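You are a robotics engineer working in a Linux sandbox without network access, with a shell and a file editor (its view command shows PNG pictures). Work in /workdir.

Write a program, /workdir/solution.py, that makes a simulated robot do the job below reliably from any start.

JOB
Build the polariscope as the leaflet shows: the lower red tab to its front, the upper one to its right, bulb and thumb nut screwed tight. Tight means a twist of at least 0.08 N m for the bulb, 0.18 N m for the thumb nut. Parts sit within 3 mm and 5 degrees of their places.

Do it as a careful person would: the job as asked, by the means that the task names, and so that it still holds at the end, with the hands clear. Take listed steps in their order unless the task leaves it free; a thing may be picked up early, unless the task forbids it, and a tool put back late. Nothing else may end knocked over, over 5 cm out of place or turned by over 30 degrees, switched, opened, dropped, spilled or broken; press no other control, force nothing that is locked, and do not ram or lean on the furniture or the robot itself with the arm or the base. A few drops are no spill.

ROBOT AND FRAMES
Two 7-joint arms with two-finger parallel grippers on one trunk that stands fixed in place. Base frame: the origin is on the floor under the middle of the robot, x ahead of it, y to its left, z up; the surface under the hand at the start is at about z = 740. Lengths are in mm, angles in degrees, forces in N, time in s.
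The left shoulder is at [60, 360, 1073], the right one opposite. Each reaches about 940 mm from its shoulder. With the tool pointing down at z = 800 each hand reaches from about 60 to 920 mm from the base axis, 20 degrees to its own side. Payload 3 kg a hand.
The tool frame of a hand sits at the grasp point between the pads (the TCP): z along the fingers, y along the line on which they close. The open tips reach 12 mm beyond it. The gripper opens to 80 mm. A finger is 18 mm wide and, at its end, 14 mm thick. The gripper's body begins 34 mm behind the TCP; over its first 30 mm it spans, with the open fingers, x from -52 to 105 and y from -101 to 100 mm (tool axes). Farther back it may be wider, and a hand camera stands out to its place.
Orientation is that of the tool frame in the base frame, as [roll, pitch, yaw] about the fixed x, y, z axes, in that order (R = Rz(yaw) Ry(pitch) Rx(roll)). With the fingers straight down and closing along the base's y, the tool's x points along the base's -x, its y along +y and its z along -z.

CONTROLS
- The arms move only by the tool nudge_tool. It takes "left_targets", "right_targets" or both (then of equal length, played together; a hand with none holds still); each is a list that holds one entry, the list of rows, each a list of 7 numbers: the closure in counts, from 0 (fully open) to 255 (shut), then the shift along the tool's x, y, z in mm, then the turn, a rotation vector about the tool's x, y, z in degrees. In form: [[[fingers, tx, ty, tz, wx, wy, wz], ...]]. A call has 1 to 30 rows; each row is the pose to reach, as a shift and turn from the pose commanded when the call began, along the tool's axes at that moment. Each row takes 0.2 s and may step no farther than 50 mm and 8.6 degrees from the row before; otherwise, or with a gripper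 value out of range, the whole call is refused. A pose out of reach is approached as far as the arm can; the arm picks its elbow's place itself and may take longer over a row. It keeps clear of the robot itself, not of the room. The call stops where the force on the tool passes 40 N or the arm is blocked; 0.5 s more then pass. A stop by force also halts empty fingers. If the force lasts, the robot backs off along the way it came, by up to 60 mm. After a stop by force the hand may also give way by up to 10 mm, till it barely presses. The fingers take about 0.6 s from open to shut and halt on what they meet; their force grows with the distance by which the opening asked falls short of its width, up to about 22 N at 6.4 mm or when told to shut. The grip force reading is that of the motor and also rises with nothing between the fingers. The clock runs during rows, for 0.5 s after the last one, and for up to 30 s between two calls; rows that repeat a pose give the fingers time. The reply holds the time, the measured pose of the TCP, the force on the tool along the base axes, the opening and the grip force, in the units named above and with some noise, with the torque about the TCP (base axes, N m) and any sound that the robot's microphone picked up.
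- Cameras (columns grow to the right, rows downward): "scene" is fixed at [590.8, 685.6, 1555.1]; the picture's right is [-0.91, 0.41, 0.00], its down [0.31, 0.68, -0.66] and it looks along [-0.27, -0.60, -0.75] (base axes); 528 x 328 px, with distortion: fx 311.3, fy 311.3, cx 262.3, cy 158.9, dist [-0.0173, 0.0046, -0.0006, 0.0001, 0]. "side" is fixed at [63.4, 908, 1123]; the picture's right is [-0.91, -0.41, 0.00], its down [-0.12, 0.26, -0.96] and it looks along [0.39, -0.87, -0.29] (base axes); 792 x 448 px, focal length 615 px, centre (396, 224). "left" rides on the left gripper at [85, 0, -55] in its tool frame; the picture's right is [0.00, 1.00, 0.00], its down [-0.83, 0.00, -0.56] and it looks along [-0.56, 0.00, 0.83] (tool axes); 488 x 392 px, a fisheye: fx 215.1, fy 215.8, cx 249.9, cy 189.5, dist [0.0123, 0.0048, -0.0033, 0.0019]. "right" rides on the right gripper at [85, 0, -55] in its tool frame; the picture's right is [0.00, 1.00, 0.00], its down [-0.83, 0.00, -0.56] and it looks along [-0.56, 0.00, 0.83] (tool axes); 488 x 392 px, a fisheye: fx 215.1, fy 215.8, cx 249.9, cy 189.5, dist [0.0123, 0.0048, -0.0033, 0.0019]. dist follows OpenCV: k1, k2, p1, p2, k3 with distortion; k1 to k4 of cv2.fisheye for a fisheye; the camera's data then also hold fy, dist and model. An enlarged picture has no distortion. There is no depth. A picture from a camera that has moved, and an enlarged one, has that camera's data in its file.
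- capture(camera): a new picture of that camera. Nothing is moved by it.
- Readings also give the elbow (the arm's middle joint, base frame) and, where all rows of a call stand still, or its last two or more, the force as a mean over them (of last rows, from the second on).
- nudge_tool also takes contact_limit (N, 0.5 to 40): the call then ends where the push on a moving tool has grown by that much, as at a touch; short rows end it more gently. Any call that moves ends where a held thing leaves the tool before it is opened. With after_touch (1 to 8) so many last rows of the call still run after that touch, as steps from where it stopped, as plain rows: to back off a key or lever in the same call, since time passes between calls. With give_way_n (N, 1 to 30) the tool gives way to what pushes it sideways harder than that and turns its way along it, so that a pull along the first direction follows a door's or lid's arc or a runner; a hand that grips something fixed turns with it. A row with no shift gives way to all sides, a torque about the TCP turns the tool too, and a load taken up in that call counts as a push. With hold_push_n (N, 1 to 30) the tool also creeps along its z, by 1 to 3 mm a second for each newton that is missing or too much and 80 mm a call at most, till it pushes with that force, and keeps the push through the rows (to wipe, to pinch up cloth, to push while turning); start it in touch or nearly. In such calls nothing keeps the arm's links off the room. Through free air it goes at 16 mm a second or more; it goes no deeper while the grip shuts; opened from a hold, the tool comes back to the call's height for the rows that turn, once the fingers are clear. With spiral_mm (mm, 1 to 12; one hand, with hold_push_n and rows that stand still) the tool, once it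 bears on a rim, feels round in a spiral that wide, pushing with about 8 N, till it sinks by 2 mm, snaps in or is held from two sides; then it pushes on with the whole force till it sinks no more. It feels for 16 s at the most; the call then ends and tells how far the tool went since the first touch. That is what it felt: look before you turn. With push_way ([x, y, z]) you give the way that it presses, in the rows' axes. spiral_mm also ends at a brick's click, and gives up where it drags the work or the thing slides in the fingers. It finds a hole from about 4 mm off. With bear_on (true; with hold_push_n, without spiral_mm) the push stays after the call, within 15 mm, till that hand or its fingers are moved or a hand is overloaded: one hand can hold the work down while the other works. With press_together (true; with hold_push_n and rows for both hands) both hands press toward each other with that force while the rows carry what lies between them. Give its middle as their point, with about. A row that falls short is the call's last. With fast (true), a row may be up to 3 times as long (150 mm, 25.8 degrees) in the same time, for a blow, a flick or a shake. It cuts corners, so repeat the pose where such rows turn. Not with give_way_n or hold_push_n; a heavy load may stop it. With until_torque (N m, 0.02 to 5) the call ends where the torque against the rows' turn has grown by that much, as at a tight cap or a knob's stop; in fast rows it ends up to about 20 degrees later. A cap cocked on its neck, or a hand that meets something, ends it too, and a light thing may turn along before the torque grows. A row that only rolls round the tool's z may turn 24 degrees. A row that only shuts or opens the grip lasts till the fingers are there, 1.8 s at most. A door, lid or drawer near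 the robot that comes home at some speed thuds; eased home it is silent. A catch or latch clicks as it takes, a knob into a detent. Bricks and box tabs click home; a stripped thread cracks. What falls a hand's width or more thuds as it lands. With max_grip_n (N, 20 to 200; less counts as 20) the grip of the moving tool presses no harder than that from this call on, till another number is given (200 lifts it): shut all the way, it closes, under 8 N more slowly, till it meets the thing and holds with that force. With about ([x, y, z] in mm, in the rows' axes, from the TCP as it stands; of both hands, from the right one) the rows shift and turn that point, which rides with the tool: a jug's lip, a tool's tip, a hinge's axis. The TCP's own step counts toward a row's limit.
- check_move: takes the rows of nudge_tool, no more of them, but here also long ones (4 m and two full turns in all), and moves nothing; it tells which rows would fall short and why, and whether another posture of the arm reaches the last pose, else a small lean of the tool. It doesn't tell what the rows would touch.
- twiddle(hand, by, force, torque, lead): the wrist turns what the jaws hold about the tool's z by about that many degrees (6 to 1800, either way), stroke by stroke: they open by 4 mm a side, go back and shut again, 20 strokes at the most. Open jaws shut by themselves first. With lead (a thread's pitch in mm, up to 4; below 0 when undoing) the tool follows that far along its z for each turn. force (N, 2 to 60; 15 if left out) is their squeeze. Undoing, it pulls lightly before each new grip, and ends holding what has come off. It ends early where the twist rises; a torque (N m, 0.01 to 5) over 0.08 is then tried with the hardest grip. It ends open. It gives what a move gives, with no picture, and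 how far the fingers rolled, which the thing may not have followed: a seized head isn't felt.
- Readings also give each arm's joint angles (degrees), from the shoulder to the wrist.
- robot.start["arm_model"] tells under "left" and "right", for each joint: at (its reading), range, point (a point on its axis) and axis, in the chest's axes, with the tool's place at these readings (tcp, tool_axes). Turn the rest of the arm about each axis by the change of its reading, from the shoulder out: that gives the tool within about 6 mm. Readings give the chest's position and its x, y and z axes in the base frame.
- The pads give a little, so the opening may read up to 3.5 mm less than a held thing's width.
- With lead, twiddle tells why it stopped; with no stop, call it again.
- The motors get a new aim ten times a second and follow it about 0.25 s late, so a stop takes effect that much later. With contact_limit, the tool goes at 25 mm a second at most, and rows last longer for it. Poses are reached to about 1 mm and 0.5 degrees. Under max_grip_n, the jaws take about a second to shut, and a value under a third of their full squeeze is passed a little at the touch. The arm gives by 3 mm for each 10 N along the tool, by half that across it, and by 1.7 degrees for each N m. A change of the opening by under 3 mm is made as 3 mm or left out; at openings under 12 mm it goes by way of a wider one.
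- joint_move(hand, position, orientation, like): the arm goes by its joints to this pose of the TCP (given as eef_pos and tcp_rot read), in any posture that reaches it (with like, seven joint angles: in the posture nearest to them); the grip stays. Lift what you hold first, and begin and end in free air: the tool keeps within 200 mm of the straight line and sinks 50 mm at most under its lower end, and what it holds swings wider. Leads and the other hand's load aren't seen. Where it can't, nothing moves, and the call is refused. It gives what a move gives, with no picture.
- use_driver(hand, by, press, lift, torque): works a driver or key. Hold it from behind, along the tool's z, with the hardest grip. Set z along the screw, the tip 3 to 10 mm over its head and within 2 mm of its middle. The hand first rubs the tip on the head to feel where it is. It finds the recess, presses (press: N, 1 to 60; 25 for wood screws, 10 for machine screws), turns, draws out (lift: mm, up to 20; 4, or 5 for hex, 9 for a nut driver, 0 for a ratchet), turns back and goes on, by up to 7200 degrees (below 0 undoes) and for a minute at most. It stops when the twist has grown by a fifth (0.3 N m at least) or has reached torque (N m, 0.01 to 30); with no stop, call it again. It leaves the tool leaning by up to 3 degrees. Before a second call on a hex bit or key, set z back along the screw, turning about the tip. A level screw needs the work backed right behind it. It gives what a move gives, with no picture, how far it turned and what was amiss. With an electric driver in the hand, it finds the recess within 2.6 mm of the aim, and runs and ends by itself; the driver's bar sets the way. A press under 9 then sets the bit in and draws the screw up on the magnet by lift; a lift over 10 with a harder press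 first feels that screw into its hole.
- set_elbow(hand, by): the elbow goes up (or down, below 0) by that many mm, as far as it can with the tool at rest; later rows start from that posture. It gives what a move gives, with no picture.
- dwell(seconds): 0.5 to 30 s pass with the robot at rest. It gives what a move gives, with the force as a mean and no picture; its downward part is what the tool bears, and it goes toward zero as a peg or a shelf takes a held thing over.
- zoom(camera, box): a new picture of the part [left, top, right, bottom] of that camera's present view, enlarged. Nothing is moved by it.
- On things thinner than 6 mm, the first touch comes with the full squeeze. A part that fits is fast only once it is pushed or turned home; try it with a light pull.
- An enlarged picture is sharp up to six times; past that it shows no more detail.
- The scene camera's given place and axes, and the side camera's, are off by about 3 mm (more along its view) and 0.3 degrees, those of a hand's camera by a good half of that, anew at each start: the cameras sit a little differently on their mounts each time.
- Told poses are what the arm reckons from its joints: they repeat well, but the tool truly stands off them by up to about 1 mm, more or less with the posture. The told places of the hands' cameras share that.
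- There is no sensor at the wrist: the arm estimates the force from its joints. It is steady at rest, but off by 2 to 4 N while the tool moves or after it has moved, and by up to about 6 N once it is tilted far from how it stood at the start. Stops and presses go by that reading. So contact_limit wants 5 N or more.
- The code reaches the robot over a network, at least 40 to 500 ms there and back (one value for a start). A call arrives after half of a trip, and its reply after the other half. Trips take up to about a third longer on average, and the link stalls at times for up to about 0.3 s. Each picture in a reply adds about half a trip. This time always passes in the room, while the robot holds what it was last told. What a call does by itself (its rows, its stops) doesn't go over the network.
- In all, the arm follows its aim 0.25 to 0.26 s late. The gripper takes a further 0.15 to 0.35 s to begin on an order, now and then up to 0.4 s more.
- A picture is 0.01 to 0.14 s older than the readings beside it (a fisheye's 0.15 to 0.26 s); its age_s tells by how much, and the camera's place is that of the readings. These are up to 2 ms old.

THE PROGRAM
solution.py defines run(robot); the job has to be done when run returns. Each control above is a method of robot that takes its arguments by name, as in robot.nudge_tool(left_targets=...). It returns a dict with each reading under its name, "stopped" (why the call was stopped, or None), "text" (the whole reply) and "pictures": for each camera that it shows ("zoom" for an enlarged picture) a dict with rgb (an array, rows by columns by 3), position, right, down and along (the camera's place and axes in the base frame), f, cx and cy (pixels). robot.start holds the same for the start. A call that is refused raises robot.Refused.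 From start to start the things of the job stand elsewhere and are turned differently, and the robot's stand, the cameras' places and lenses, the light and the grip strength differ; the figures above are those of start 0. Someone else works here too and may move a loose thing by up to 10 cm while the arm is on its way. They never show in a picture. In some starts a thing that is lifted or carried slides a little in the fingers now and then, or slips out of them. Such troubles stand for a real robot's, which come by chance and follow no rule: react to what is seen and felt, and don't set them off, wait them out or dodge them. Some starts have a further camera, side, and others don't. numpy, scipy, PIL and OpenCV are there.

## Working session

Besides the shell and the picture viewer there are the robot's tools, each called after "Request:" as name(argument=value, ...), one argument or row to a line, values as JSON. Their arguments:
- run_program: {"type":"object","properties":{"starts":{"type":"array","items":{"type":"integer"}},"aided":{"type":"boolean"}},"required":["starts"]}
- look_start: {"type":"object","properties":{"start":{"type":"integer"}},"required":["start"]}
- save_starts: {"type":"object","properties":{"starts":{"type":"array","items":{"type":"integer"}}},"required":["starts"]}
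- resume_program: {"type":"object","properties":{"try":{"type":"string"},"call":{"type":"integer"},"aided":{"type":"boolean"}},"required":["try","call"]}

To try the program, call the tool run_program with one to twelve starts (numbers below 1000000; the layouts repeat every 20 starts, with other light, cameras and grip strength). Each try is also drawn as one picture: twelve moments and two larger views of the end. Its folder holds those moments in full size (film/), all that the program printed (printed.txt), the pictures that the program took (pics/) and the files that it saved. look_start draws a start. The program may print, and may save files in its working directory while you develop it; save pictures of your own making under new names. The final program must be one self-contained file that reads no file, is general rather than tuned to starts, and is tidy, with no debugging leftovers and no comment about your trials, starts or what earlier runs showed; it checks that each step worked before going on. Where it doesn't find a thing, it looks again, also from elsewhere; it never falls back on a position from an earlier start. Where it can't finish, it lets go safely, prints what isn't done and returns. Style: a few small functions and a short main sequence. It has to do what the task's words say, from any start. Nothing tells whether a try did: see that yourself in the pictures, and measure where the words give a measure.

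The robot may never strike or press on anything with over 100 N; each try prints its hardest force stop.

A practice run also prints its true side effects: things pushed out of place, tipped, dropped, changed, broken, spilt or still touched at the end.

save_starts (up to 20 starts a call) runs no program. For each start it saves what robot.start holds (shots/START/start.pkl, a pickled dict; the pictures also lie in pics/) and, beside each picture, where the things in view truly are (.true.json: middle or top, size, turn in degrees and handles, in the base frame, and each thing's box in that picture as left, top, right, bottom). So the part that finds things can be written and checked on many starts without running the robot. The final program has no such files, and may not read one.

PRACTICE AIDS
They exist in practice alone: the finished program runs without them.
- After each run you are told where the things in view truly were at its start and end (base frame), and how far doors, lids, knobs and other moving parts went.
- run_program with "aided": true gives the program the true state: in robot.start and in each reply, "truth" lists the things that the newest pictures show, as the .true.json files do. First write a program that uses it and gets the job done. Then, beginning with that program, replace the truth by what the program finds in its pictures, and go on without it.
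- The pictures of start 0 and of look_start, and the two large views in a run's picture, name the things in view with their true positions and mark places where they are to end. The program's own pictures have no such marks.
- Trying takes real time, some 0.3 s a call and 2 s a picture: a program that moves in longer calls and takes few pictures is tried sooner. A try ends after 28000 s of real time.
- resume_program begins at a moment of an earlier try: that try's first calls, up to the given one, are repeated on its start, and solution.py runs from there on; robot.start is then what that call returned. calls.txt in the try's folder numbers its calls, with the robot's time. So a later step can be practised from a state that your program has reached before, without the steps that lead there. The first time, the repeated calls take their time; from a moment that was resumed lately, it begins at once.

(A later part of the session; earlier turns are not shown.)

```bash
cd /workdir; sed -n 281,560p src/f_job.py; cat dev/build.sh; cat dev/tail.py
```

```text
        meeting = tool((450, 0, 1080), 90 * SIGN[taker.side], 90)
    else:
        meeting = frame((500, 0, 1020), (0, 30, 0)) @ tool((0, 0, 0), -90 * SIGN[taker.side], -45)
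    bench.travel(giver, meeting @ np.linalg.inv(giver.hold @ grip.pose))
    bench.travel(taker, meeting @ frame((0, 0, -110)), grip.gap)
    taker.move(meeting @ frame((15, 0, -45)))
    held = giver.pose @ giver.hold
    view = taker.look(apply(held, thing.shape.skin[::20]), 10, giver.bodies(giver.pose)[:1] + taker.bodies(taker.pose))
    found, support = fit([view], thing.shape, held, (1.5, 1, 1.5, 1, 3, 1), giver.pose)
    thing.pose = found if support > 0.5 else held
    taker.move(thing.pose @ grip.pose @ frame((0, 0, -28)))
    reach(taker, thing.pose, grip)
    close_on(taker, thing, grip)
    giver.part = None
    giver.set_gap(giver.reading('opening') + 15)
    giver.move(giver.pose @ frame((30, 0, -90)), 15)
    return bench.use(taker)


def stand_up(bench, part):
    """Takes a lying part by its foot and passes it to the other hand, which holds it by its head."""
    make_room(bench, part, BY_FOOT[part.shape])
    hand, _ = take(bench, part, BY_FOOT[part.shape])
    lift(hand)
    return pass_over(bench, hand, BY_HEAD[part.shape])


def turn_over(bench, part):
    """Takes a part that is upside down. The other hand takes it over, crosswise, and puts it down upright."""
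    shape, square = part.shape, [grip for grip in part.grips if tilt_of(grip.pose) < 1]
    holds = [grip for grip in grips(shape, shape.flip[2, 3] - 3, lie=shape.flip)
             if grip.width < 60 and any(abs(grip.pose[:3, 1] @ other.pose[:3, 1]) < 0.1 for other in square)]
    hand, _ = take(bench, part, holds)
    lift(hand)
    across = -SIGN[hand.side] * np.linalg.inv(hand.hold)[:3, 0]
    put_away(bench, pass_over(bench, hand, max(square, key=lambda grip: grip.pose[:3, 1] @ across)))


# ---------------------------------------------------------------- the leaflet's steps

def sight_seat(bench, hand, part, turn):
    """Takes the held part to where the camera sees its seat, and notes where that is."""
    parent = part.parent
    parent.level()
    mouth = apply(raised(part.place(bench.base), part.entry), circle(max(hand.reading('opening') / 2, 16), 0))
    bench.travel(hand, bench.vantage(hand, parent, mouth, part.place(bench.base, turn) @ np.linalg.inv(hand.hold)))
    spread = (1.5, 1.5, 0.4, 0.2, 0.2, 0 if not parent.shape.period else 0.3 if parent is bench.base else 1.5)
    found, support = fit([bench.view(hand, parent, mouth, 14)], parent.shape, parent.pose, spread, frame(mouth.mean(0)))
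    if support < 0.45:
        raise Lost(f'the {parent.name} is not where it was')
    parent.pose = found


def sight_held(bench, hand):
    """Notes how the held part sits in the fingers: as it was gripped, slid down or turned."""
    shape, held = hand.part.shape, hand.pose @ hand.hold
    view = bench.view(hand, hand.part, apply(held, shape.skin[::20]) - 5 * UP, 12)
    snug = (1, 0.3, 1, 0.3, 1, 2 if shape is FILTER else 0.3)
    guesses = [(0, snug, 0), (0, (3, 0.5, 4, 1, 6, 3), 0.05), (0, (1, 0.5, 1, 6, 6, 3), 0.05)]
    guesses += [(slid, np.add(snug, (0, 0, 2, 0, 0, 0)), 0.03) for slid in (-6, 6, 12, 18)]
    fits = [(*fit([view], shape, raised(held, -slid), spread, hand.pose), doubt) for slid, spread, doubt in guesses]
    found, support, _ = max(fits, key=lambda option: option[1] - option[2])
    if support < 0.45:
        raise Trouble('it does not show in the fingers')
    hand.hold = between(hand.pose, found)


def centre(bench, hand):
    """Shifts and turns the held ring on its seat to the middle of its place, and lets go."""
    part, held = hand.part, hand.pose @ hand.hold
    aside = np.clip((apply(bench.base.pose, part.home) - held[:3, 3]) * (1, 1, 0), -2.5, 2.5)
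    turn = turn_of(between(held, part.place(bench.base)))[2] if part.shape.period else 0
    hand.move(frame(aside + 0.3 * UP) @ held @ upright(yaw=turn) @ np.linalg.inv(hand.hold))
    let_go(hand)


def put_in(bench, hand, turn):
    part = hand.part
    for _ in range(4):
        sight_seat(bench, hand, part, turn)
        sight_held(bench, hand)
        if lower(bench, hand, part.place(bench.base, turn), part.entry):
            part.strokes, part.misses, part.trail = [], [], []
            return centre(bench, hand) if part.is_ring() else let_go(hand)
        hand.move(raised(hand.pose, part.entry + 10), 5)
    raise Trouble('it does not go in')


def free_roll(room, hand, pose, gap):
    """How far the tool can roll clockwise from a pose, well clear of everything."""
    blocked = (roll for roll in range(0, 166, 15) if room.cost(hand.side, pose @ upright(yaw=roll), gap) > 4)
    return next(blocked, 180) - 15


def screw(bench, part):
    """Runs a part down its thread and tightens it, stroke by stroke within the room that the hand has.
    The torque reading wanders, so one stop proves little: the part counts as tight when two fresh
    strokes in a row stop early at the thread's end, or six before it."""
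    depth, lead, torque = part.thread
    room, start, strokes, end = Room(bench.others(part)), part.place(bench.base), part.strokes, depth / lead * 360
    sweep, hand, grip = max([(free_roll(room, hand, start @ grip.pose, grip.gap), hand, grip)
                             for hand in bench.hands for grip in part.grips if tilt_of(grip.pose) < 1],
                            key=lambda option: option[0] + 70 * (option[1] is bench.working))
    if sweep < 45:
        raise Trouble('no hand has room to turn it')

    def now():
        return raised(start, -min(lead * sum(strokes) / 360, depth))

    bench.travel(bench.use(hand), raised(start @ grip.pose, 25), grip.gap)
    reach(hand, now(), grip)
    while sum(strokes) + sweep < end - 60:
        strokes.append(sweep)
        if hand.spin(sweep, lead):
            raise Trouble('it does not turn')
    while sum(strokes) < end + 1000:
        hand.move(now() @ grip.pose, settle=0)
        close_on(hand, part, grip)
        strokes.append(hand.tighten(sweep, lead, torque))
        let_go(hand)
        if max(strokes[-2 if sum(strokes) > end + 5 else -6:]) < 30:
            return
    raise Trouble('it does not get tight')


def misfit(bench, part):
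    """Looks at a part in its place. Gives how far it is off its seat and off its place over the base,
    how much too high it is, and how far it leans and is turned."""
    hand, period, radius = bench.working, part.shape.period, part.shape.solids[0].half[0]
    over = tool(apply(part.pose, (0, 0, part.grips[0].pose[2, 3])), heading_of(hand.pose))
    sight(bench, hand, part, over, (1.5, 1.5, 1.5, 2, 2, 3 * bool(period)))
    error = between(raised(part.place(bench.base), -part.thread[0] if part.thread else 0), part.pose)
    aside = between(bench.base.pose, part.pose)[:2, 3] - part.home[:2]
    lean = angle(error[:3, 2], UP)
    yaw = abs((bearing(error[:3, 0]) + period / 2) % period - period / 2) if period else 0
    return np.linalg.norm(error[:2, 3]), np.linalg.norm(aside), error[2, 3] + radius * np.radians(lean), lean, yaw


def press_home(bench, part):
    """Presses with shut fingers on the high side of a ring that sits askew."""
    hand, spot = bench.working, apply(part.pose, part.shape.flip[:3, 3]) - 24 * unit(part.pose[:3, 2] * (1, 1, 0))
    hand.set_gap(0)
    bench.travel(hand, tool(spot + 24 * UP, heading_of(hand.pose)))
    hand.feel(raised(hand.pose, -20), 8, 1.5)


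def set_right(bench, part):
    centre(bench, take(bench, part, part.grips)[0])


def check(bench, part):
    """Makes sure that a part sits in its place. A ring that nearly does is pressed home or set right."""
    for mendable in (part.is_ring(), part.is_ring(), False):
        off, aside, high, lean, yaw = misfit(bench, part)
        if mendable and off < 4 and high > 1.8:
            press_home(bench, part)
        elif mendable and off < 4 and (aside > 2.2 or yaw > 2.5):
            set_right(bench, part)
        else:
            break
    if min(off, aside) > 2.8 or high > 2.4 or lean > 4.5 or yaw > 4:
        raise Trouble(f'it sits {off:.1f} mm off and {high:.1f} mm high, '
                      f'leaning by {lean:.1f} and turned by {yaw:.1f} degrees')
    part.fixed = part.parent.fixed = True
    part.level()


def check_tab(bench, part):
    """Looks whether a filter has kept its turn under the ring on it, and turns it back if not."""
    for _ in range(3):
        sight(bench, bench.working, part, tool(apply(part.pose, (0, 0, 14)), 0), (1.5, 1.5, 0.5, 0.2, 0.2, 5))
        part.level()
        if abs(turn_of(between(part.pose, part.place(bench.base)))[2]) < 3:
            return
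        set_right(bench, part)
    raise Trouble(f'the tab of the {part.name} does not stay in its place')


def fetch(bench, part):
    """Picks a part up. Gives the hand that holds it and the turn about its axis with which to put it in."""
    places = [part.place(bench.base, turn) for turn in range(0, 360, part.shape.period or 15)]
    if part.pose[2, 2] < 0 and not part.is_lying():
        turn_over(bench, part)
    if part.is_lying():
        hand = stand_up(bench, part)
        place = easiest(Room(bench.others()), hand, places)
    else:
        make_room(bench, part, part.grips, places)
        hand, best = take(bench, part, part.grips, places)
        place = places[best]
        lift(hand)
    return hand, turn_of(between(places[0], place))[2]


def install(bench, part):
    if part.pose is None:
        raise Lost('it is not in sight')
    if not part.fixed:
        if not part.thread or np.linalg.norm((part.pose - part.place(bench.base))[:3, 3]) > 15:
            put_in(bench, *fetch(bench, part))
        if part.thread:
            screw(bench, part)
        check(bench, part)
    if part.parent.shape is FILTER:
        check_tab(bench, part.parent)
    slide_rack(bench, -bench.drawn)


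def free_hands(bench):
    for hand in bench.hands:
        if hand.part is bench.rack or hand.part and hand.part.fixed:
            let_go(hand)
        elif hand.part:
            put_away(bench, hand)


def persist(bench, step, *parts):
    """Tries a step several times, looking anew for what is lost. Tells whether it is done."""
    lost = False
    for _ in range(9):
        try:
            free_hands(bench)
            if lost:
                bench.survey()
            step(bench, *parts)
            return True
        except (Trouble, bench.robot.Refused) as trouble:
            print(f'{parts[0].name if parts else step.__name__}: {trouble}')
            lost = isinstance(trouble, Lost)
    return False


def prepare(bench):
    """Sets the cameras right and finds the things on the bench."""
    for hand in bench.hands:
        bench.park(hand)
        if not hand.calibrate():
            hand.move(frame((80, 0, 0)) @ hand.pose)
            hand.calibrate()
    for _ in range(3):
        if any(thing.pose is None for thing in bench.things):
            bench.survey()
    for thing in (bench.base, bench.leaflet, bench.rack):
        if thing.pose is None:
            raise Lost(f'the {thing.name} is not in sight')
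    bench.leaflet.fixed = True
    hand = bench.use(bench.hands[int(bench.base.pose[1, 3] < 0)])
    sight(bench, hand, bench.base, tool(apply(bench.base.pose, (20, 0, 60)), 0), (2, 2, 1, 0.1, 0.1, 2))


def finish(bench):
    slide_rack(bench, -bench.drawn)
    for hand in bench.hands:
        bench.park(hand)


def run(robot):
    bench = Bench(robot)
    parts = leaflet_steps(bench.base)
    bench.things += parts
    done = list(takewhile(lambda part: persist(bench, install, part), parts)) if persist(bench, prepare) else []
    persist(bench, finish)
    if len(done) < len(parts):
        print('Not done:', ', '.join(part.name for part in parts[len(done):]))
cd /workdir; cat src/[a-h]_*.py > solution.py; [ "$1" = final ] || cat dev/tail.py >> solution.py; python3 -c "import ast;ast.parse(open('solution.py').read())"


import pickle, time, traceback
_LOG, _R = [], {}
_NAMES = {id(v): k for k, v in list(globals().items()) if isinstance(v, Shape)}
def _note(kind, **kw):
    _LOG.append(dict(kind=kind, t=_R.get('t'), n=_R.get('n'), **kw))
class _Robot:
    def __init__(self, robot):
        self._r, self.start, self.Refused = robot, robot.start, robot.Refused
        _R.update(n=0, t=0)
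    def __getattr__(self, name):
        f = getattr(self._r, name)
        def call(**kw):
            r = f(**kw); _R['n'] += 1; _R['t'] = r.get('time', _R['t'])
            if r.get('truth'): _R['truth'] = r['truth']
            _note('call', name=name, args={k: v for k, v in kw.items()}, reply={k: v for k, v in r.items() if k not in ('pictures', 'truth')})
            return r
        return call
_fit = fit
def fit(views, shape, pose, spread, pivot=None):
    out = _fit(views, shape, pose, spread, pivot)
    if not _R.get('survey'):
        v = views[0]
        _note('fit', shape=_NAMES.get(id(shape), 'pads'), before=pose, after=out[0], support=out[1], spread=spread, pivot=pivot,
              jpg=cv2.imencode('.png', v.rgb)[1], camera=v.camera, f=v.focal, c=v.centre, truth=_R.get('truth'),
              blockers=[(_NAMES.get(id(s), None) or 2 * (s.solids[0].at[1] - 7), p) for s, p in v.blockers])
    return out
_survey = Bench.survey
def _sv(self, *a, **k):
    _R['survey'] = True
    try: return _survey(self, *a, **k)
    finally:
        _R['survey'] = False; _note('survey', poses={t.name: t.pose for t in self.things})
Bench.survey = _sv
def _trace(name):
    f = globals()[name]
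    def g(*a, **k):
        _note('enter', name=name, what=[x.name if isinstance(x, Thing) else x.side for x in a if isinstance(x, (Thing, Hand))])
        try: return f(*a, **k)
        except Trouble as e:
            _note('trouble', name=name, text=str(e)); raise
    globals()[name] = g
for _n in 'set_right set_aside turn_over press_home put_away install take close_on let_go lower slide_rack pass_over sight_seat screw check'.split():
    if _n in globals(): _trace(_n)
_run = run
def run(robot):
    try: _run(_Robot(robot))
    except Exception: print(traceback.format_exc()[-900:])
    finally: pickle.dump(_LOG, open('log.pkl', 'wb'))
_install = install
def install(bench, part):
    if _DROP.get(part.name): _arm_drop(bench, part)
    return _install(bench, part)
def _arm_drop(bench, part):
    for hand in bench.hands:
        def drop(poses, settle=2, hand=hand):
            if hand.part is not part or not _DROP.get(part.name) or len(poses) < 6: return Hand.follow(hand, poses, settle)
            k = max(2, int(_DROP.pop(part.name) * min(len(poses), 22))); rows = poses[:k + 3]; g = min(hand.reading('opening') + 20, 80)
            part.trail = list(np.linspace(part.pose, rows[-1] @ hand.hold, 4)); hand.part = part.pose = None
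            hand.send([between(hand.pose, q) for q in rows], [0] * (k - 2) + [g] * (len(rows) - k + 2)); hand.gap = g
            raise Lost('DROPPED')
        hand.follow = drop
_DROP = {}
_RANDOM_DROPS = 0
_run2 = run
def run(robot):
    if _RANDOM_DROPS:
        rng = np.random.default_rng(int(robot.start['pictures']['left']['rgb'][::37, ::41].sum()))
        names = ['bulb', 'lamp housing', 'diffuser', 'lower filter', 'stage', 'rod', 'column', 'filter arm', 'thumb nut', 'upper filter', 'magnifier']
        _DROP.update({str(n): round(rng.uniform(0.15, 0.9), 2) for n in rng.choice(names, _RANDOM_DROPS, replace=False)}); print(_DROP)
    _run2(robot)
```

Request:
run_program(
  starts=[70,71,72,73,74,75,76,77,78,79],
)

```text
start 70: the program ran to its end; ended at 717 s after 302 calls; force stops 0; side effects: none; picture: runs/036_start70/film.png
truly, at the start (base frame, mm): lamp housing middle [549.0, 49.0, 771.0], turned 33.0 degrees; diffuser ring middle [477.0, 195.0, 749.0], turned -11.0 degrees; polarising filter middle [350.0, -26.0, 749.0], turned 43.0 degrees; stage ring middle [313.0, 197.0, 746.0], turned 91.0 degrees; conoscope rod middle [549.0, -372.0, 779.0], turned -91.0 degrees; square column middle [552.0, -247.0, 833.0], turned -91.0 degrees; filter arm middle [540.0, 309.0, 753.0], turned 83.0 degrees; polarising filter middle [416.0, -201.0, 749.0], turned 161.0 degrees; magnifier ring middle [353.0, -383.0, 746.0], turned 12.0 degrees; bulb middle [543.0, -191.0, 753.0], turned -94.0 degrees; thumb nut middle [439.0, -398.0, 748.0], turned -34.0 degrees; polariscope base middle [520.0, -80.0, 775.0], turned -90.0 degrees; parts rack middle [550.0, -312.0, 750.0], turned -91.0 degrees; leaflet middle [798.0, -103.0, 873.0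], turned -86.0 degrees
truly, at the end (base frame, mm): lamp housing middle [495.0, -81.0, 805.0], turned 19.0 degrees; diffuser ring middle [495.0, -81.0, 839.0], turned -40.0 degrees; polarising filter middle [489.0, -81.0, 851.0], turned -90.0 degrees; stage ring middle [495.0, -81.0, 860.0], turned 62.0 degrees; conoscope rod middle [458.0, -125.0, 807.0], turned 15.0 degrees; square column middle [564.0, -80.0, 861.0], turned -90.0 degrees; filter arm middle [521.0, -80.0, 928.0], turned -90.0 degrees; polarising filter middle [494.0, -87.0, 936.0], turned -1.0 degrees; magnifier ring middle [495.0, -81.0, 945.0], turned 42.0 degrees; bulb middle [495.0, -81.0, 801.0], turned 78.0 degrees; thumb nut middle [563.0, -80.0, 950.0], turned 164.0 degrees; parts rack middle [550.0, -313.0, 750.0], turned -91.0 degrees

start 71: the program ran to its end; ended at 683 s after 294 calls; force stops 0; side effects: none; picture: runs/036_start71/film.png
truly, at the start (base frame, mm): lamp housing middle [507.0, 212.0, 771.0], turned -117.0 degrees; diffuser ring middle [592.0, 95.0, 749.0], turned 68.0 degrees; polarising filter middle [340.0, 94.0, 749.0], turned 8.0 degrees; stage ring middle [398.0, 225.0, 746.0], turned 48.0 degrees; conoscope rod middle [613.0, -346.0, 779.0], turned -84.0 degrees; square column middle [600.0, -222.0, 833.0], turned -84.0 degrees; filter arm middle [646.0, 216.0, 753.0], turned 94.0 degrees; polarising filter middle [503.0, -366.0, 749.0], turned 81.0 degrees; magnifier ring middle [321.0, -206.0, 746.0], turned 135.0 degrees; bulb middle [537.0, -150.0, 753.0], turned -93.0 degrees; thumb nut middle [438.0, -217.0, 748.0], turned 109.0 degrees; parts rack middle [607.0, -286.0, 750.0], turned -84.0 degrees; leaflet middle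 [788.0, -148.0, 873.0], turned -83.0 degrees; polariscope base middle [520.0, -30.0, 775.0], turned -90.0 degrees; sample bag middle [842.0, 365.0, 750.0], turned -96.0 degrees
truly, at the end (base frame, mm): lamp housing middle [495.0, -31.0, 805.0], turned -101.0 degrees; diffuser ring middle [495.0, -32.0, 839.0], turned 83.0 degrees; polarising filter middle [489.0, -31.0, 851.0], turned -92.0 degrees; stage ring middle [495.0, -31.0, 860.0], turned 17.0 degrees; conoscope rod middle [457.0, -74.0, 807.0], turned 15.0 degrees; square column middle [564.0, -30.0, 861.0], turned -90.0 degrees; filter arm middle [520.0, -30.0, 928.0], turned -90.0 degrees; polarising filter middle [494.0, -37.0, 936.0], turned 0.0 degrees; magnifier ring middle [494.0, -30.0, 945.0], turned 135.0 degrees; bulb middle [494.0, -31.0, 801.0], turned -49.0 degrees; thumb nut middle [562.0, -30.0, 950.0], turned -67.0 degrees; parts rack middle [607.0, -286.0, 750.0], turned -84.0 degrees

start 72: the program ran to its end; ended at 858 s after 326 calls; force stops 0; side effects: none; picture: runs/036_start72/film.png
truly, at the start (base frame, mm): lamp housing middle [639.0, 162.0, 771.0], turned -110.0 degrees; diffuser ring middle [665.0, 273.0, 749.0], turned -95.0 degrees; polarising filter middle [530.0, 158.0, 749.0], turned -133.0 degrees; stage ring middle [390.0, 215.0, 746.0], turned 171.0 degrees; conoscope rod middle [579.0, -214.0, 779.0], turned -94.0 degrees; square column middle [588.0, -90.0, 833.0], turned -94.0 degrees; filter arm middle [536.0, 322.0, 753.0], turned 135.0 degrees; polarising filter middle [757.0, -196.0, 749.0], turned 169.0 degrees; magnifier ring middle [489.0, -387.0, 746.0], turned -180.0 degrees; bulb middle [583.0, -154.0, 772.0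], turned -94.0 degrees; thumb nut middle [520.0, -291.0, 748.0], turned 112.0 degrees; polariscope base middle [570.0, 20.0, 775.0], turned -90.0 degrees; parts rack middle [583.0, -154.0, 750.0], turned -94.0 degrees; leaflet middle [849.0, 85.0, 873.0], turned -84.0 degrees
truly, at the end (base frame, mm): lamp housing middle [545.0, 20.0, 805.0], turned -125.0 degrees; diffuser ring middle [544.0, 20.0, 839.0], turned -109.0 degrees; polarising filter middle [538.0, 20.0, 852.0], turned -90.0 degrees; stage ring middle [545.0, 20.0, 861.0], turned 156.0 degrees; conoscope rod middle [507.0, -23.0, 807.0], turned -59.0 degrees; square column middle [614.0, 20.0, 861.0], turned -90.0 degrees; filter arm middle [571.0, 20.0, 928.0], turned -90.0 degrees; polarising filter middle [544.0, 14.0, 936.0], turned 0.0 degrees; magnifier ring middle [543.0, 20.0, 946.0], turned -131.0 degrees; bulb middle [545.0, 20.0, 801.0], turned 18.0 degrees; thumb nut middle [613.0, 20.0, 950.0], turned -64.0 degrees
filter arm: it slipped out of the fingers
upper filter: the upper filter is not where it was

start 73: the program ran to its end; ended at 625 s after 269 calls; force stops 0; side effects: none; picture: runs/036_start73/film.png
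truly, at the start (base frame, mm): lamp housing middle [466.0, 97.0, 771.0], turned -32.0 degrees; diffuser ring middle [375.0, 206.0, 749.0], turned -10.0 degrees; polarising filter middle [425.0, -59.0, 749.0], turned -88.0 degrees; stage ring middle [590.0, 100.0, 746.0], turned -125.0 degrees; conoscope rod middle [653.0, -295.0, 779.0], turned -80.0 degrees; square column middle [631.0, -172.0, 833.0], turned -80.0 degrees; filter arm middle [628.0, 274.0, 753.0], turned 127.0 degrees; polarising filter middle [381.0, -399.0, 749.0], turned 154.0 degrees; magnifier ring middle [492.0, -256.0, 746.0], turned -128.0 degrees; bulb middle [642.0, -236.0, 772.0], turned -80.0 degrees; thumb nut middle [628.0, -421.0, 748.0], turned -38.0 degrees; parts rack middle [642.0, -236.0, 750.0], turned -80.0 degrees; polariscope base middle [570.0, -30.0, 775.0], turned -90.0 degrees; leaflet middle [843.0, -93.0, 873.0], turned -94.0 degrees
truly, at the end (base frame, mm): lamp housing middle [545.0, -30.0, 805.0], turned -2.0 degrees; diffuser ring middle [545.0, -29.0, 839.0], turned -25.0 degrees; polarising filter middle [539.0, -29.0, 852.0], turned -88.0 degrees; stage ring middle [545.0, -29.0, 861.0], turned -96.0 degrees; conoscope rod middle [508.0, -73.0, 807.0], turned 16.0 degrees; square column middle [615.0, -30.0, 861.0], turned -90.0 degrees; filter arm middle [571.0, -29.0, 928.0], turned -90.0 degrees; polarising filter middle [545.0, -35.0, 936.0], turned 1.0 degrees; magnifier ring middle [545.0, -29.0, 945.0], turned -114.0 degrees; bulb middle [545.0, -30.0, 801.0], turned -39.0 degrees; thumb nut middle [613.0, -29.0, 950.0], turned 171.0 degrees; parts rack middle [642.0, -236.0, 750.0], turned -80.0 degrees

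start 74: the program ran to its end; ended at 835 s after 342 calls; force stops 0; side effects: none; picture: runs/036_start74/film.png
truly, at the start (base frame, mm): lamp housing middle [590.0, 262.0, 771.0], turned -131.0 degrees; diffuser ring middle [492.0, 271.0, 749.0], turned 50.0 degrees; polarising filter middle [391.0, -18.0, 749.0], turned 176.0 degrees; stage ring middle [619.0, 162.0, 746.0], turned -160.0 degrees; conoscope rod middle [632.0, -352.0, 779.0], turned -92.0 degrees; square column middle [637.0, -227.0, 833.0], turned -92.0 degrees; filter arm middle [601.0, 45.0, 753.0], turned -95.0 degrees; polarising filter middle [673.0, -462.0, 749.0], turned -13.0 degrees; magnifier ring middle [486.0, -226.0, 746.0], turned -151.0 degrees; bulb middle [648.0, -183.0, 753.0], turned 89.0 degrees; thumb nut middle [557.0, -423.0, 748.0], turned -121.0 degrees; polariscope base middle [570.0, -80.0, 775.0], turned -90.0 degrees; parts rack middle [634.0, -292.0, 750.0], turned -92.0 degrees; leaflet middle [810.0, -41.0, 873.0], turned -94.0 degrees
truly, at the end (base frame, mm): lamp housing middle [544.0, -80.0, 805.0], turned -162.0 degrees; diffuser ring middle [544.0, -81.0, 839.0], turned 20.0 degrees; polarising filter middle [538.0, -81.0, 851.0], turned -89.0 degrees; stage ring middle [544.0, -80.0, 860.0], turned 170.0 degrees; conoscope rod middle [507.0, -123.0, 807.0], turned -75.0 degrees; square column middle [613.0, -80.0, 861.0], turned -90.0 degrees; filter arm middle [570.0, -80.0, 928.0], turned -90.0 degrees; polarising filter middle [543.0, -86.0, 936.0], turned -2.0 degrees; magnifier ring middle [543.0, -80.0, 945.0], turned -151.0 degrees; bulb middle [544.0, -80.0, 801.0], turned -48.0 degrees; thumb nut middle [612.0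, -80.0, 950.0], turned 93.0 degrees; parts rack middle [634.0, -292.0, 750.0], turned -92.0 degrees
diffuser: it slipped out of the fingers

start 75: the program ran to its end; ended at 671 s after 280 calls; force stops 0; side effects: none; picture: runs/036_start75/film.png
truly, at the start (base frame, mm): lamp housing middle [516.0, 166.0, 771.0], turned -20.0 degrees; diffuser ring middle [525.0, 273.0, 749.0], turned 29.0 degrees; polarising filter middle [322.0, 75.0, 749.0], turned -24.0 degrees; stage ring middle [326.0, 234.0, 746.0], turned 162.0 degrees; conoscope rod middle [514.0, -271.0, 779.0], turned -95.0 degrees; square column middle [525.0, -147.0, 833.0], turned -95.0 degrees; filter arm middle [400.0, 395.0, 753.0], turned -173.0 degrees; polarising filter middle [300.0, -319.0, 749.0], turned 179.0 degrees; magnifier ring middle [546.0, -409.0, 746.0], turned 127.0 degrees; bulb middle [451.0, -88.0, 753.0], turned 105.0 degrees; thumb nut middle [295.0, -93.0, 748.0], turned -136.0 degrees; parts rack middle [520.0, -211.0, 750.0], turned -95.0 degrees; leaflet middle [721.0, 68.0, 873.0], turned -86.0 degrees; polariscope base middle [470.0, 20.0, 775.0], turned -90.0 degrees; wipe box middle [810.0, -500.0, 770.0], turned -94.0 degrees
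truly, at the end (base frame, mm): lamp housing middle [445.0, 19.0, 805.0], turned -50.0 degrees; diffuser ring middle [444.0, 20.0, 839.0], turned -1.0 degrees; polarising filter middle [439.0, 20.0, 851.0], turned -90.0 degrees; stage ring middle [445.0, 19.0, 860.0], turned 147.0 degrees; conoscope rod middle [407.0, -24.0, 807.0], turned -75.0 degrees; square column middle [514.0, 20.0, 861.0], turned -90.0 degrees; filter arm middle [471.0, 20.0, 929.0], turned -90.0 degrees; polarising filter middle [300.0, -319.0, 749.0], turned 179.0 degrees; magnifier ring middle [546.0, -409.0, 746.0], turned 127.0 degrees; bulb middle [445.0, 20.0, 801.0], turned -9.0 degrees; thumb nut middle [513.0, 20.0, 950.0], turned 92.0 degrees; parts rack middle [520.0, -211.0, 750.0], turned -95.0 degrees
bulb: the right arm did not get there (stopped in row 3 (right hand): the arm was blocked; the commanded pose is now the measured one)
filter arm: the filter arm is not where it was
upper filter: no hand has room to take the upper filter
upper filter: no hand has room to take the upper filter
upper filter: no hand has room to take the upper filter
upper filter: no hand has room to take the upper filter
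upper filter: no hand has room to take the upper filter
upper filter: no hand has room to take the upper filter
upper filter: no hand has room to take the upper filter
upper filter: no hand has room to take the upper filter
upper filter: no hand has room to take the upper filter
Not done: upper filter, magnifier

start 76: the program ran to its end; ended at 641 s after 282 calls; force stops 0; side effects: none; picture: runs/036_start76/film.png
truly, at the start (base frame, mm): lamp housing middle [570.0, 350.0, 771.0], turned -32.0 degrees; diffuser ring middle [656.0, 205.0, 749.0], turned -36.0 degrees; polarising filter middle [375.0, 69.0, 749.0], turned -88.0 degrees; stage ring middle [462.0, 143.0, 746.0], turned -84.0 degrees; conoscope rod middle [534.0, -319.0, 779.0], turned -71.0 degrees; square column middle [493.0, -201.0, 833.0], turned -71.0 degrees; filter arm middle [408.0, 328.0, 753.0], turned 70.0 degrees; polarising filter middle [347.0, -177.0, 749.0], turned 23.0 degrees; magnifier ring middle [385.0, -74.0, 746.0], turned 162.0 degrees; bulb middle [553.0, -377.0, 753.0], turned -24.0 degrees; thumb nut middle [405.0, -354.0, 748.0], turned -132.0 degrees; parts rack middle [514.0, -263.0, 750.0], turned -71.0 degrees; polariscope base middle [520.0, -30.0, 775.0], turned -90.0 degrees; leaflet middle [775.0, -136.0, 873.0], turned -79.0 degrees; sample bag middle [842.0, 365.0, 750.0], turned -96.0 degrees; sample bag middle [850.0, 490.0, 750.0], turned -83.0 degrees
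truly, at the end (base frame, mm): lamp housing middle [494.0, -30.0, 805.0], turned -77.0 degrees; diffuser ring middle [495.0, -30.0, 839.0], turned -66.0 degrees; polarising filter middle [489.0, -29.0, 851.0], turned -91.0 degrees; stage ring middle [496.0, -30.0, 860.0], turned -100.0 degrees; conoscope rod middle [458.0, -73.0, 807.0], turned 15.0 degrees; square column middle [564.0, -30.0, 861.0], turned -90.0 degrees; filter arm middle [521.0, -30.0, 928.0], turned -90.0 degrees; polarising filter middle [494.0, -36.0, 936.0], turned 0.0 degrees; magnifier ring middle [494.0, -30.0, 945.0], turned 148.0 degrees; bulb middle [495.0, -30.0, 801.0], turned -31.0 degrees; thumb nut middle [563.0, -30.0, 950.0], turned 61.0 degrees; parts rack middle [514.0, -263.0, 750.0], turned -71.0 degrees

start 77: the program ran to its end; ended at 918 s after 292 calls; force stops 0; side effects: none; picture: runs/036_start77/film.png
truly, at the start (base frame, mm): lamp housing middle [601.0, 116.0, 771.0], turned -150.0 degrees; diffuser ring middle [471.0, 131.0, 749.0], turned 154.0 degrees; polarising filter middle [365.0, 186.0, 749.0], turned -174.0 degrees; stage ring middle [630.0, 237.0, 746.0], turned -88.0 degrees; conoscope rod middle [559.0, -300.0, 779.0], turned -82.0 degrees; square column middle [541.0, -176.0, 833.0], turned -82.0 degrees; filter arm middle [491.0, 274.0, 753.0], turned 122.0 degrees; polarising filter middle [379.0, -189.0, 749.0], turned 17.0 degrees; magnifier ring middle [374.0, -444.0, 746.0], turned -5.0 degrees; bulb middle [550.0, -240.0, 772.0], turned -82.0 degrees; thumb nut middle [470.0, -412.0, 748.0], turned -37.0 degrees; parts rack middle [550.0, -240.0, 750.0], turned -82.0 degrees; polariscope base middle [520.0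, -30.0, 775.0], turned -90.0 degrees; leaflet middle [812.0, -4.0, 873.0], turned -95.0 degrees; sample bag middle [842.0, 365.0, 750.0], turned -96.0 degrees
truly, at the end (base frame, mm): lamp housing middle [495.0, -30.0, 805.0], turned -165.0 degrees; diffuser ring middle [495.0, -31.0, 839.0], turned 139.0 degrees; polarising filter middle [365.0, 186.0, 749.0], turned -174.0 degrees; stage ring middle [495.0, -30.0, 860.0], turned -119.0 degrees; conoscope rod middle [458.0, -73.0, 807.0], turned 15.0 degrees; square column middle [565.0, -30.0, 861.0], turned -90.0 degrees; filter arm middle [520.0, 175.0, 764.0], turned -99.0 degrees; polarising filter middle [489.0, -30.0, 851.0], turned -90.0 degrees; magnifier ring middle [374.0, -444.0, 746.0], turned -5.0 degrees; bulb middle [495.0, -30.0, 801.0], turned -161.0 degrees; thumb nut middle [470.0, -412.0, 748.0], turned -37.0 degrees; parts rack middle [550.0, -241.0, 750.0], turned -82.0 degrees
lower filter: it slipped out of the fingers
filter arm: it slipped out of the fingers
filter arm: the filter arm is not where it was
filter arm: the filter arm is not where it was
filter arm: the filter arm is not where it was
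filter arm: the filter arm is not where it was
filter arm: the filter arm is not where it was
filter arm: the filter arm is not where it was
filter arm: the filter arm is not where it was
filter arm: the filter arm is not where it was
Not done: filter arm, thumb nut, upper filter, magnifier

start 78: the program ran to its end; ended at 166 s after 64 calls; force stops 9, the hardest at 75 N; side effects: ps bulb is still touched; picture: runs/036_start78/film.png
truly, at the start (base frame, mm): lamp housing middle [558.0, 142.0, 771.0], turned -166.0 degrees; diffuser ring middle [359.0, -52.0, 749.0], turned 68.0 degrees; polarising filter middle [367.0, 103.0, 749.0], turned -92.0 degrees; stage ring middle [458.0, 285.0, 746.0], turned 150.0 degrees; conoscope rod middle [550.0, -260.0, 779.0], turned -90.0 degrees; square column middle [550.0, -135.0, 833.0], turned -90.0 degrees; filter arm middle [435.0, 427.0, 753.0], turned -7.0 degrees; polarising filter middle [673.0, -334.0, 749.0], turned -77.0 degrees; magnifier ring middle [442.0, -135.0, 746.0], turned -89.0 degrees; bulb middle [651.0, 1.0, 753.0], turned -96.0 degrees; thumb nut middle [381.0, -173.0, 748.0], turned -83.0 degrees; parts rack middle [550.0, -200.0, 750.0], turned -90.0 degrees; sample bag middle [842.0, 415.0, 750.0], turned -96.0 degrees; polariscope base middle [520.0, 20.0, 775.0], turned -90.0 degrees; leaflet middle [804.0, 2.0, 873.0], turned -94.0 degrees
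truly, at the end (base frame, mm): lamp housing middle [558.0, 142.0, 771.0], turned -166.0 degrees; diffuser ring middle [359.0, -52.0, 749.0], turned 68.0 degrees; polarising filter middle [367.0, 103.0, 749.0], turned -92.0 degrees; stage ring middle [458.0, 285.0, 746.0], turned 150.0 degrees; conoscope rod middle [550.0, -260.0, 779.0], turned -90.0 degrees; square column middle [550.0, -135.0, 833.0], turned -90.0 degrees; filter arm middle [435.0, 427.0, 753.0], turned -7.0 degrees; polarising filter middle [673.0, -334.0, 749.0], turned -77.0 degrees; magnifier ring middle [442.0, -135.0, 746.0], turned -89.0 degrees; bulb middle [442.0, 179.0, 766.0], turned -10.0 degrees; thumb nut middle [381.0, -173.0, 748.0], turned -83.0 degrees; polariscope base middle [520.0, 20.0, 775.0], turned -90.0 degrees; parts rack middle [550.0, -200.0, 750.0], turned -90.0 degrees; leaflet middle [804.0, 2.0, 873.0], turned -94.0 degrees
bulb: the fingers shut to 0.0 mm on the bulb
bulb: the left arm did not get there (stopped in row 9 (left hand): the force on the tool passed its limit at 75 N (the readings are from after the stop); the commanded pose is now the measured one)
bulb: the left arm did not get there (out of reach)
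bulb: the left arm did not get there (stopped in row 3 (left hand): the force on the tool passed its limit at 53 N (the readings are from after the stop); the commanded pose is now the measured one)
bulb: the left arm did not get there (out of reach)
bulb: the left arm did not get there (stopped in row 4 (left hand): the force on the tool passed its limit at 51 N (the readings are from after the stop); the commanded pose is now the measured one)
bulb: the left arm did not get there (out of reach)
bulb: the left arm did not get there (stopped in row 3 (left hand): the force on the tool passed its limit at 54 N (the readings are from after the stop); the commanded pose is now the measured one)
bulb: the left arm did not get there (out of reach)
finish: the left arm did not get there (stopped in row 4 (left hand): the force on the tool passed its limit at 56 N (the readings are from after the stop); the commanded pose is now the measured one)
finish: the left arm did not get there (out of reach)
finish: the left arm did not get there (stopped in row 4 (left hand): the force on the tool passed its limit at 48 N (the readings are from after the stop); the commanded pose is now the measured one)
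finish: the left arm did not get there (out of reach)
finish: the left arm did not get there (stopped in row 4 (left hand): the force on the tool passed its limit at 57 N (the readings are from after the stop); the commanded pose is now the measured one)
finish: the left arm did not get there (out of reach)
finish: the left arm did not get there (stopped in row 4 (left hand): the force on the tool passed its limit at 52 N (the readings are from after the stop); the commanded pose is now the measured one)
finish: the left arm did not get there (out of reach)
finish: the left arm did not get there (stopped in row 4 (left hand): the force on the tool passed its limit at 50 N (the readings are from after the stop); the commanded pose is now the measured one)
Not done: bulb, lamp housing, diffuser, lower filter, stage, rod, column, filter arm, thumb nut, upper filter, magnifier

start 79: the program ran to its end; ended at 800 s after 323 calls; force stops 0; side effects: none; picture: runs/036_start79/film.png
truly, at the start (base frame, mm): lamp housing middle [626.0, 204.0, 771.0], turned 173.0 degrees; diffuser ring middle [615.0, 322.0, 749.0], turned 6.0 degrees; polarising filter middle [470.0, -71.0, 749.0], turned 89.0 degrees; stage ring middle [436.0, 206.0, 746.0], turned -69.0 degrees; conoscope rod middle [586.0, -227.0, 779.0], turned -91.0 degrees; square column middle [589.0, -102.0, 833.0], turned -91.0 degrees; filter arm middle [655.0, 470.0, 753.0], turned 11.0 degrees; polarising filter middle [396.0, 82.0, 749.0], turned 179.0 degrees; magnifier ring middle [423.0, -218.0, 746.0], turned -89.0 degrees; bulb middle [661.0, -105.0, 753.0], turned -23.0 degrees; thumb nut middle [519.0, -201.0, 748.0], turned -132.0 degrees; leaflet middle [811.0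, 58.0, 873.0], turned -90.0 degrees; polariscope base middle [570.0, 70.0, 775.0], turned -90.0 degrees; parts rack middle [588.0, -167.0, 750.0], turned -91.0 degrees; sample bag middle [892.0, 465.0, 750.0], turned -96.0 degrees
truly, at the end (base frame, mm): lamp housing middle [545.0, 69.0, 805.0], turned 159.0 degrees; diffuser ring middle [544.0, 70.0, 839.0], turned -24.0 degrees; polarising filter middle [544.0, 63.0, 936.0], turned 0.0 degrees; stage ring middle [544.0, 69.0, 860.0], turned -84.0 degrees; conoscope rod middle [507.0, 27.0, 807.0], turned -74.0 degrees; square column middle [614.0, 70.0, 861.0], turned -90.0 degrees; filter arm middle [570.0, 70.0, 928.0], turned -90.0 degrees; polarising filter middle [537.0, 69.0, 851.0], turned -90.0 degrees; magnifier ring middle [544.0, 70.0, 945.0], turned -59.0 degrees; bulb middle [545.0, 70.0, 801.0], turned -89.0 degrees; thumb nut middle [613.0, 70.0, 950.0], turned 78.0 degrees; parts rack middle [587.0, -167.0, 750.0], turned -91.0 degrees
bulb: it slipped out of the fingers
```

```bash
cd /workdir; cat dev/show.py | head -80; python3 dev/show.py t 78
```

```text
from plan import *
FLAT_RING_SHAPE=STAGE
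def last(k=None):
    ds=sorted(glob.glob('runs/*'),key=lambda d:(int(d[5:8]),int(d.split('start')[1])))
    return ds[-1] if k is None else [d for d in ds if d.endswith('_start'+k) or d[5:]==k][-1]
def mkview(e):
    bl=[(globals()[s] if isinstance(s,str) else fingers(s),p) for s,p in e['blockers']]
    return View(dict(rgb=cv2.imdecode(e['jpg'],1),f=e['f'],cx=e['c'][0],cy=e['c'][1]),e['camera'],bl)
def terr(e):
    best=None
    for t in e['truth'] or []:
        k,p=true_pose(t)
        if k and SH.get(k) is globals().get(e['shape']):
            d=e['after'][:3,3]-p[:3,3]
            if best is None or np.linalg.norm(d)<np.linalg.norm(best): best=d
    return best
def trace(d,lo=0,hi=1e9,calls=False):
    L=log(d); k=-1
    for e in L:
        k+=e['kind']=='fit'
        if not lo<=e['n']<=hi: continue
        if e['kind']=='enter' and e['name'] in('turn_over','press_home','put_away','install','set_right','set_aside','pass_over','screw'): print('#%d t%.0f'%(e['n'],e['t']),e['name'],*e['what'])
        if e['kind']=='trouble' and e['name']=='install': print('  TROUBLE',e['text'])
        if e['kind']=='fit' and e['support']>=max(x['support'] for x in L if x['kind']=='fit' and x['n']==e['n']):
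            ch=between(e['before'],e['after']); te=terr(e)
            print('  f%d #%d %s s%.2f d%s r%s'%(k,e['n'],e['shape'],e['support'],(e['after']-e['before'])[:3,3].round(1),turn_of(ch).round(1)),'' if te is None else 'err%s'%te.round(1))
        if e['kind']=='call':
            r=e['reply']; a=e['args']; side='left' if 'left_targets' in a else 'right'
            opts={x:v for x,v in a.items() if 'targets' not in x and x!='push_way'}
            if e['name']=='nudge_tool' and (calls or r['stopped'] and 'contact_limit' not in a or 'spiral_mm' in a):
                print('   #%d'%e['n'],side[0],len(a[side+'_targets'][0]),opts or '',r[side+'_eef_pos'],'F',r[side+'_wrist_force'],'Tz',r[side+'_ft_torque'][2],'o',r[side+'_opening'],(r['stopped'] or '')[:70])
def sheet(d,idx,cols=5,size=330):
    F=[e for e in log(d) if e['kind']=='fit']; ims=[]
    for k in idx:
        if k>=len(F): break
        e=F[k]; v=mkview(e); sh=globals().get(e['shape']) or Pads(40)
        im=cv2.resize(overlay(v,[(sh,e['after'])],1.0),(size,size),interpolation=cv2.INTER_AREA); cv2.putText(im,'%d %s %.2f'%(k,e['shape'],e['support']),(3,16),0,.5,(255,255,0),1); ims.append(im)
    grid(ims,min(cols,len(ims)),'pics/sheet.png')
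if __name__=='__main__':
    a=sys.argv[1:]; d=last(a[1] if len(a)>1 and a[1]!='-' else None); n=[int(x) for x in a[2:]]
    if a[0] in 'tc': print(d); trace(d,*n[:2],**({'calls':True} if a[0]=='c' else {}))
    if a[0]=='s': sheet(d,n,size=330 if len(n)>6 else 520,cols=5 if len(n)>6 else 3)
    if a[0]=='r': sheet(d,range(*n))
runs/036_start78
  f0 #3 pads s0.96 d[-0.6  0.5  1. ] r[-0.  0.  0.] 
  f1 #6 pads s0.97 d[-1.2 -1.1 -1. ] r[ 0.  0. -0.] 
  f2 #18 BASE s0.84 d[ 1.1 -0.4 -0.6] r[ 0.   0.1 -0.2] 
#18 t58 install bulb
#18 t58 set_aside bulb
  f3 #20 BULB s0.83 d[-0.8 -0.9 -0.6] r[-4.  0. -0.] 
  f4 #31 BULB s0.84 d[ 0.1  0.2 -0.1] r[0.4 0.  0. ] 
#35 t94 pass_over left
  f5 #42 BULB s0.34 d[-0.5  0.1 -1.4] r[0.3 3.  0.1] 
  TROUBLE the fingers shut to 0.0 mm on the bulb
#46 t121 put_away left
   #48 l 10  [432.8, 179.7, 786.7] F [-0.7, 0.4, 1.8] Tz 0.03 o 12.9 stopped in row 9 (left hand): the force on the tool passed its limit a
#48 t130 put_away left
#49 t132 put_away left
   #50 l 6  [433.8, 179.1, 786.0] F [0.2, -0.3, 1.3] Tz 0.04 o 12.9 stopped in row 3 (left hand): the force on the tool passed its limit a
#50 t134 put_away left
#51 t137 put_away left
   #52 l 6  [433.1, 178.6, 786.0] F [0.1, 0.5, 0.0] Tz -0.02 o 12.9 stopped in row 4 (left hand): the force on the tool passed its limit a
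#52 t139 put_away left
#53 t141 put_away left
   #54 l 6  [433.6, 178.8, 786.5] F [-1.4, 0.1, -1.0] Tz 0.06 o 12.9 stopped in row 3 (left hand): the force on the tool passed its limit a
#54 t143 put_away left
#55 t146 put_away left
   #56 l 6  [435.0, 179.2, 785.8] F [-0.6, 0.8, -0.1] Tz 0.06 o 12.9 stopped in row 4 (left hand): the force on the tool passed its limit a
#56 t148 put_away left
#57 t151 put_away left
   #58 l 6  [433.9, 179.1, 785.6] F [0.0, 1.1, 1.1] Tz 0.03 o 13.2 stopped in row 4 (left hand): the force on the tool passed its limit a
#58 t153 put_away left
#59 t155 put_away left
   #60 l 6  [434.2, 179.1, 787.5] F [-0.7, -1.2, 0.1] Tz -0.02 o 13.2 stopped in row 4 (left hand): the force on the tool passed its limit a
#60 t157 put_away left
#61 t160 put_away left
   #62 l 6  [434.5, 178.5, 785.6] F [-1.7, -0.4, 0.1] Tz 0.07 o 13.2 stopped in row 4 (left hand): the force on the tool passed its limit a
#62 t162 put_away left
#63 t164 put_away left
   #64 l 6  [434.9, 178.7, 785.4] F [-0.5, 0.2, -0.9] Tz -0.03 o 13.2 stopped in row 4 (left hand): the force on the tool passed its limit a
```

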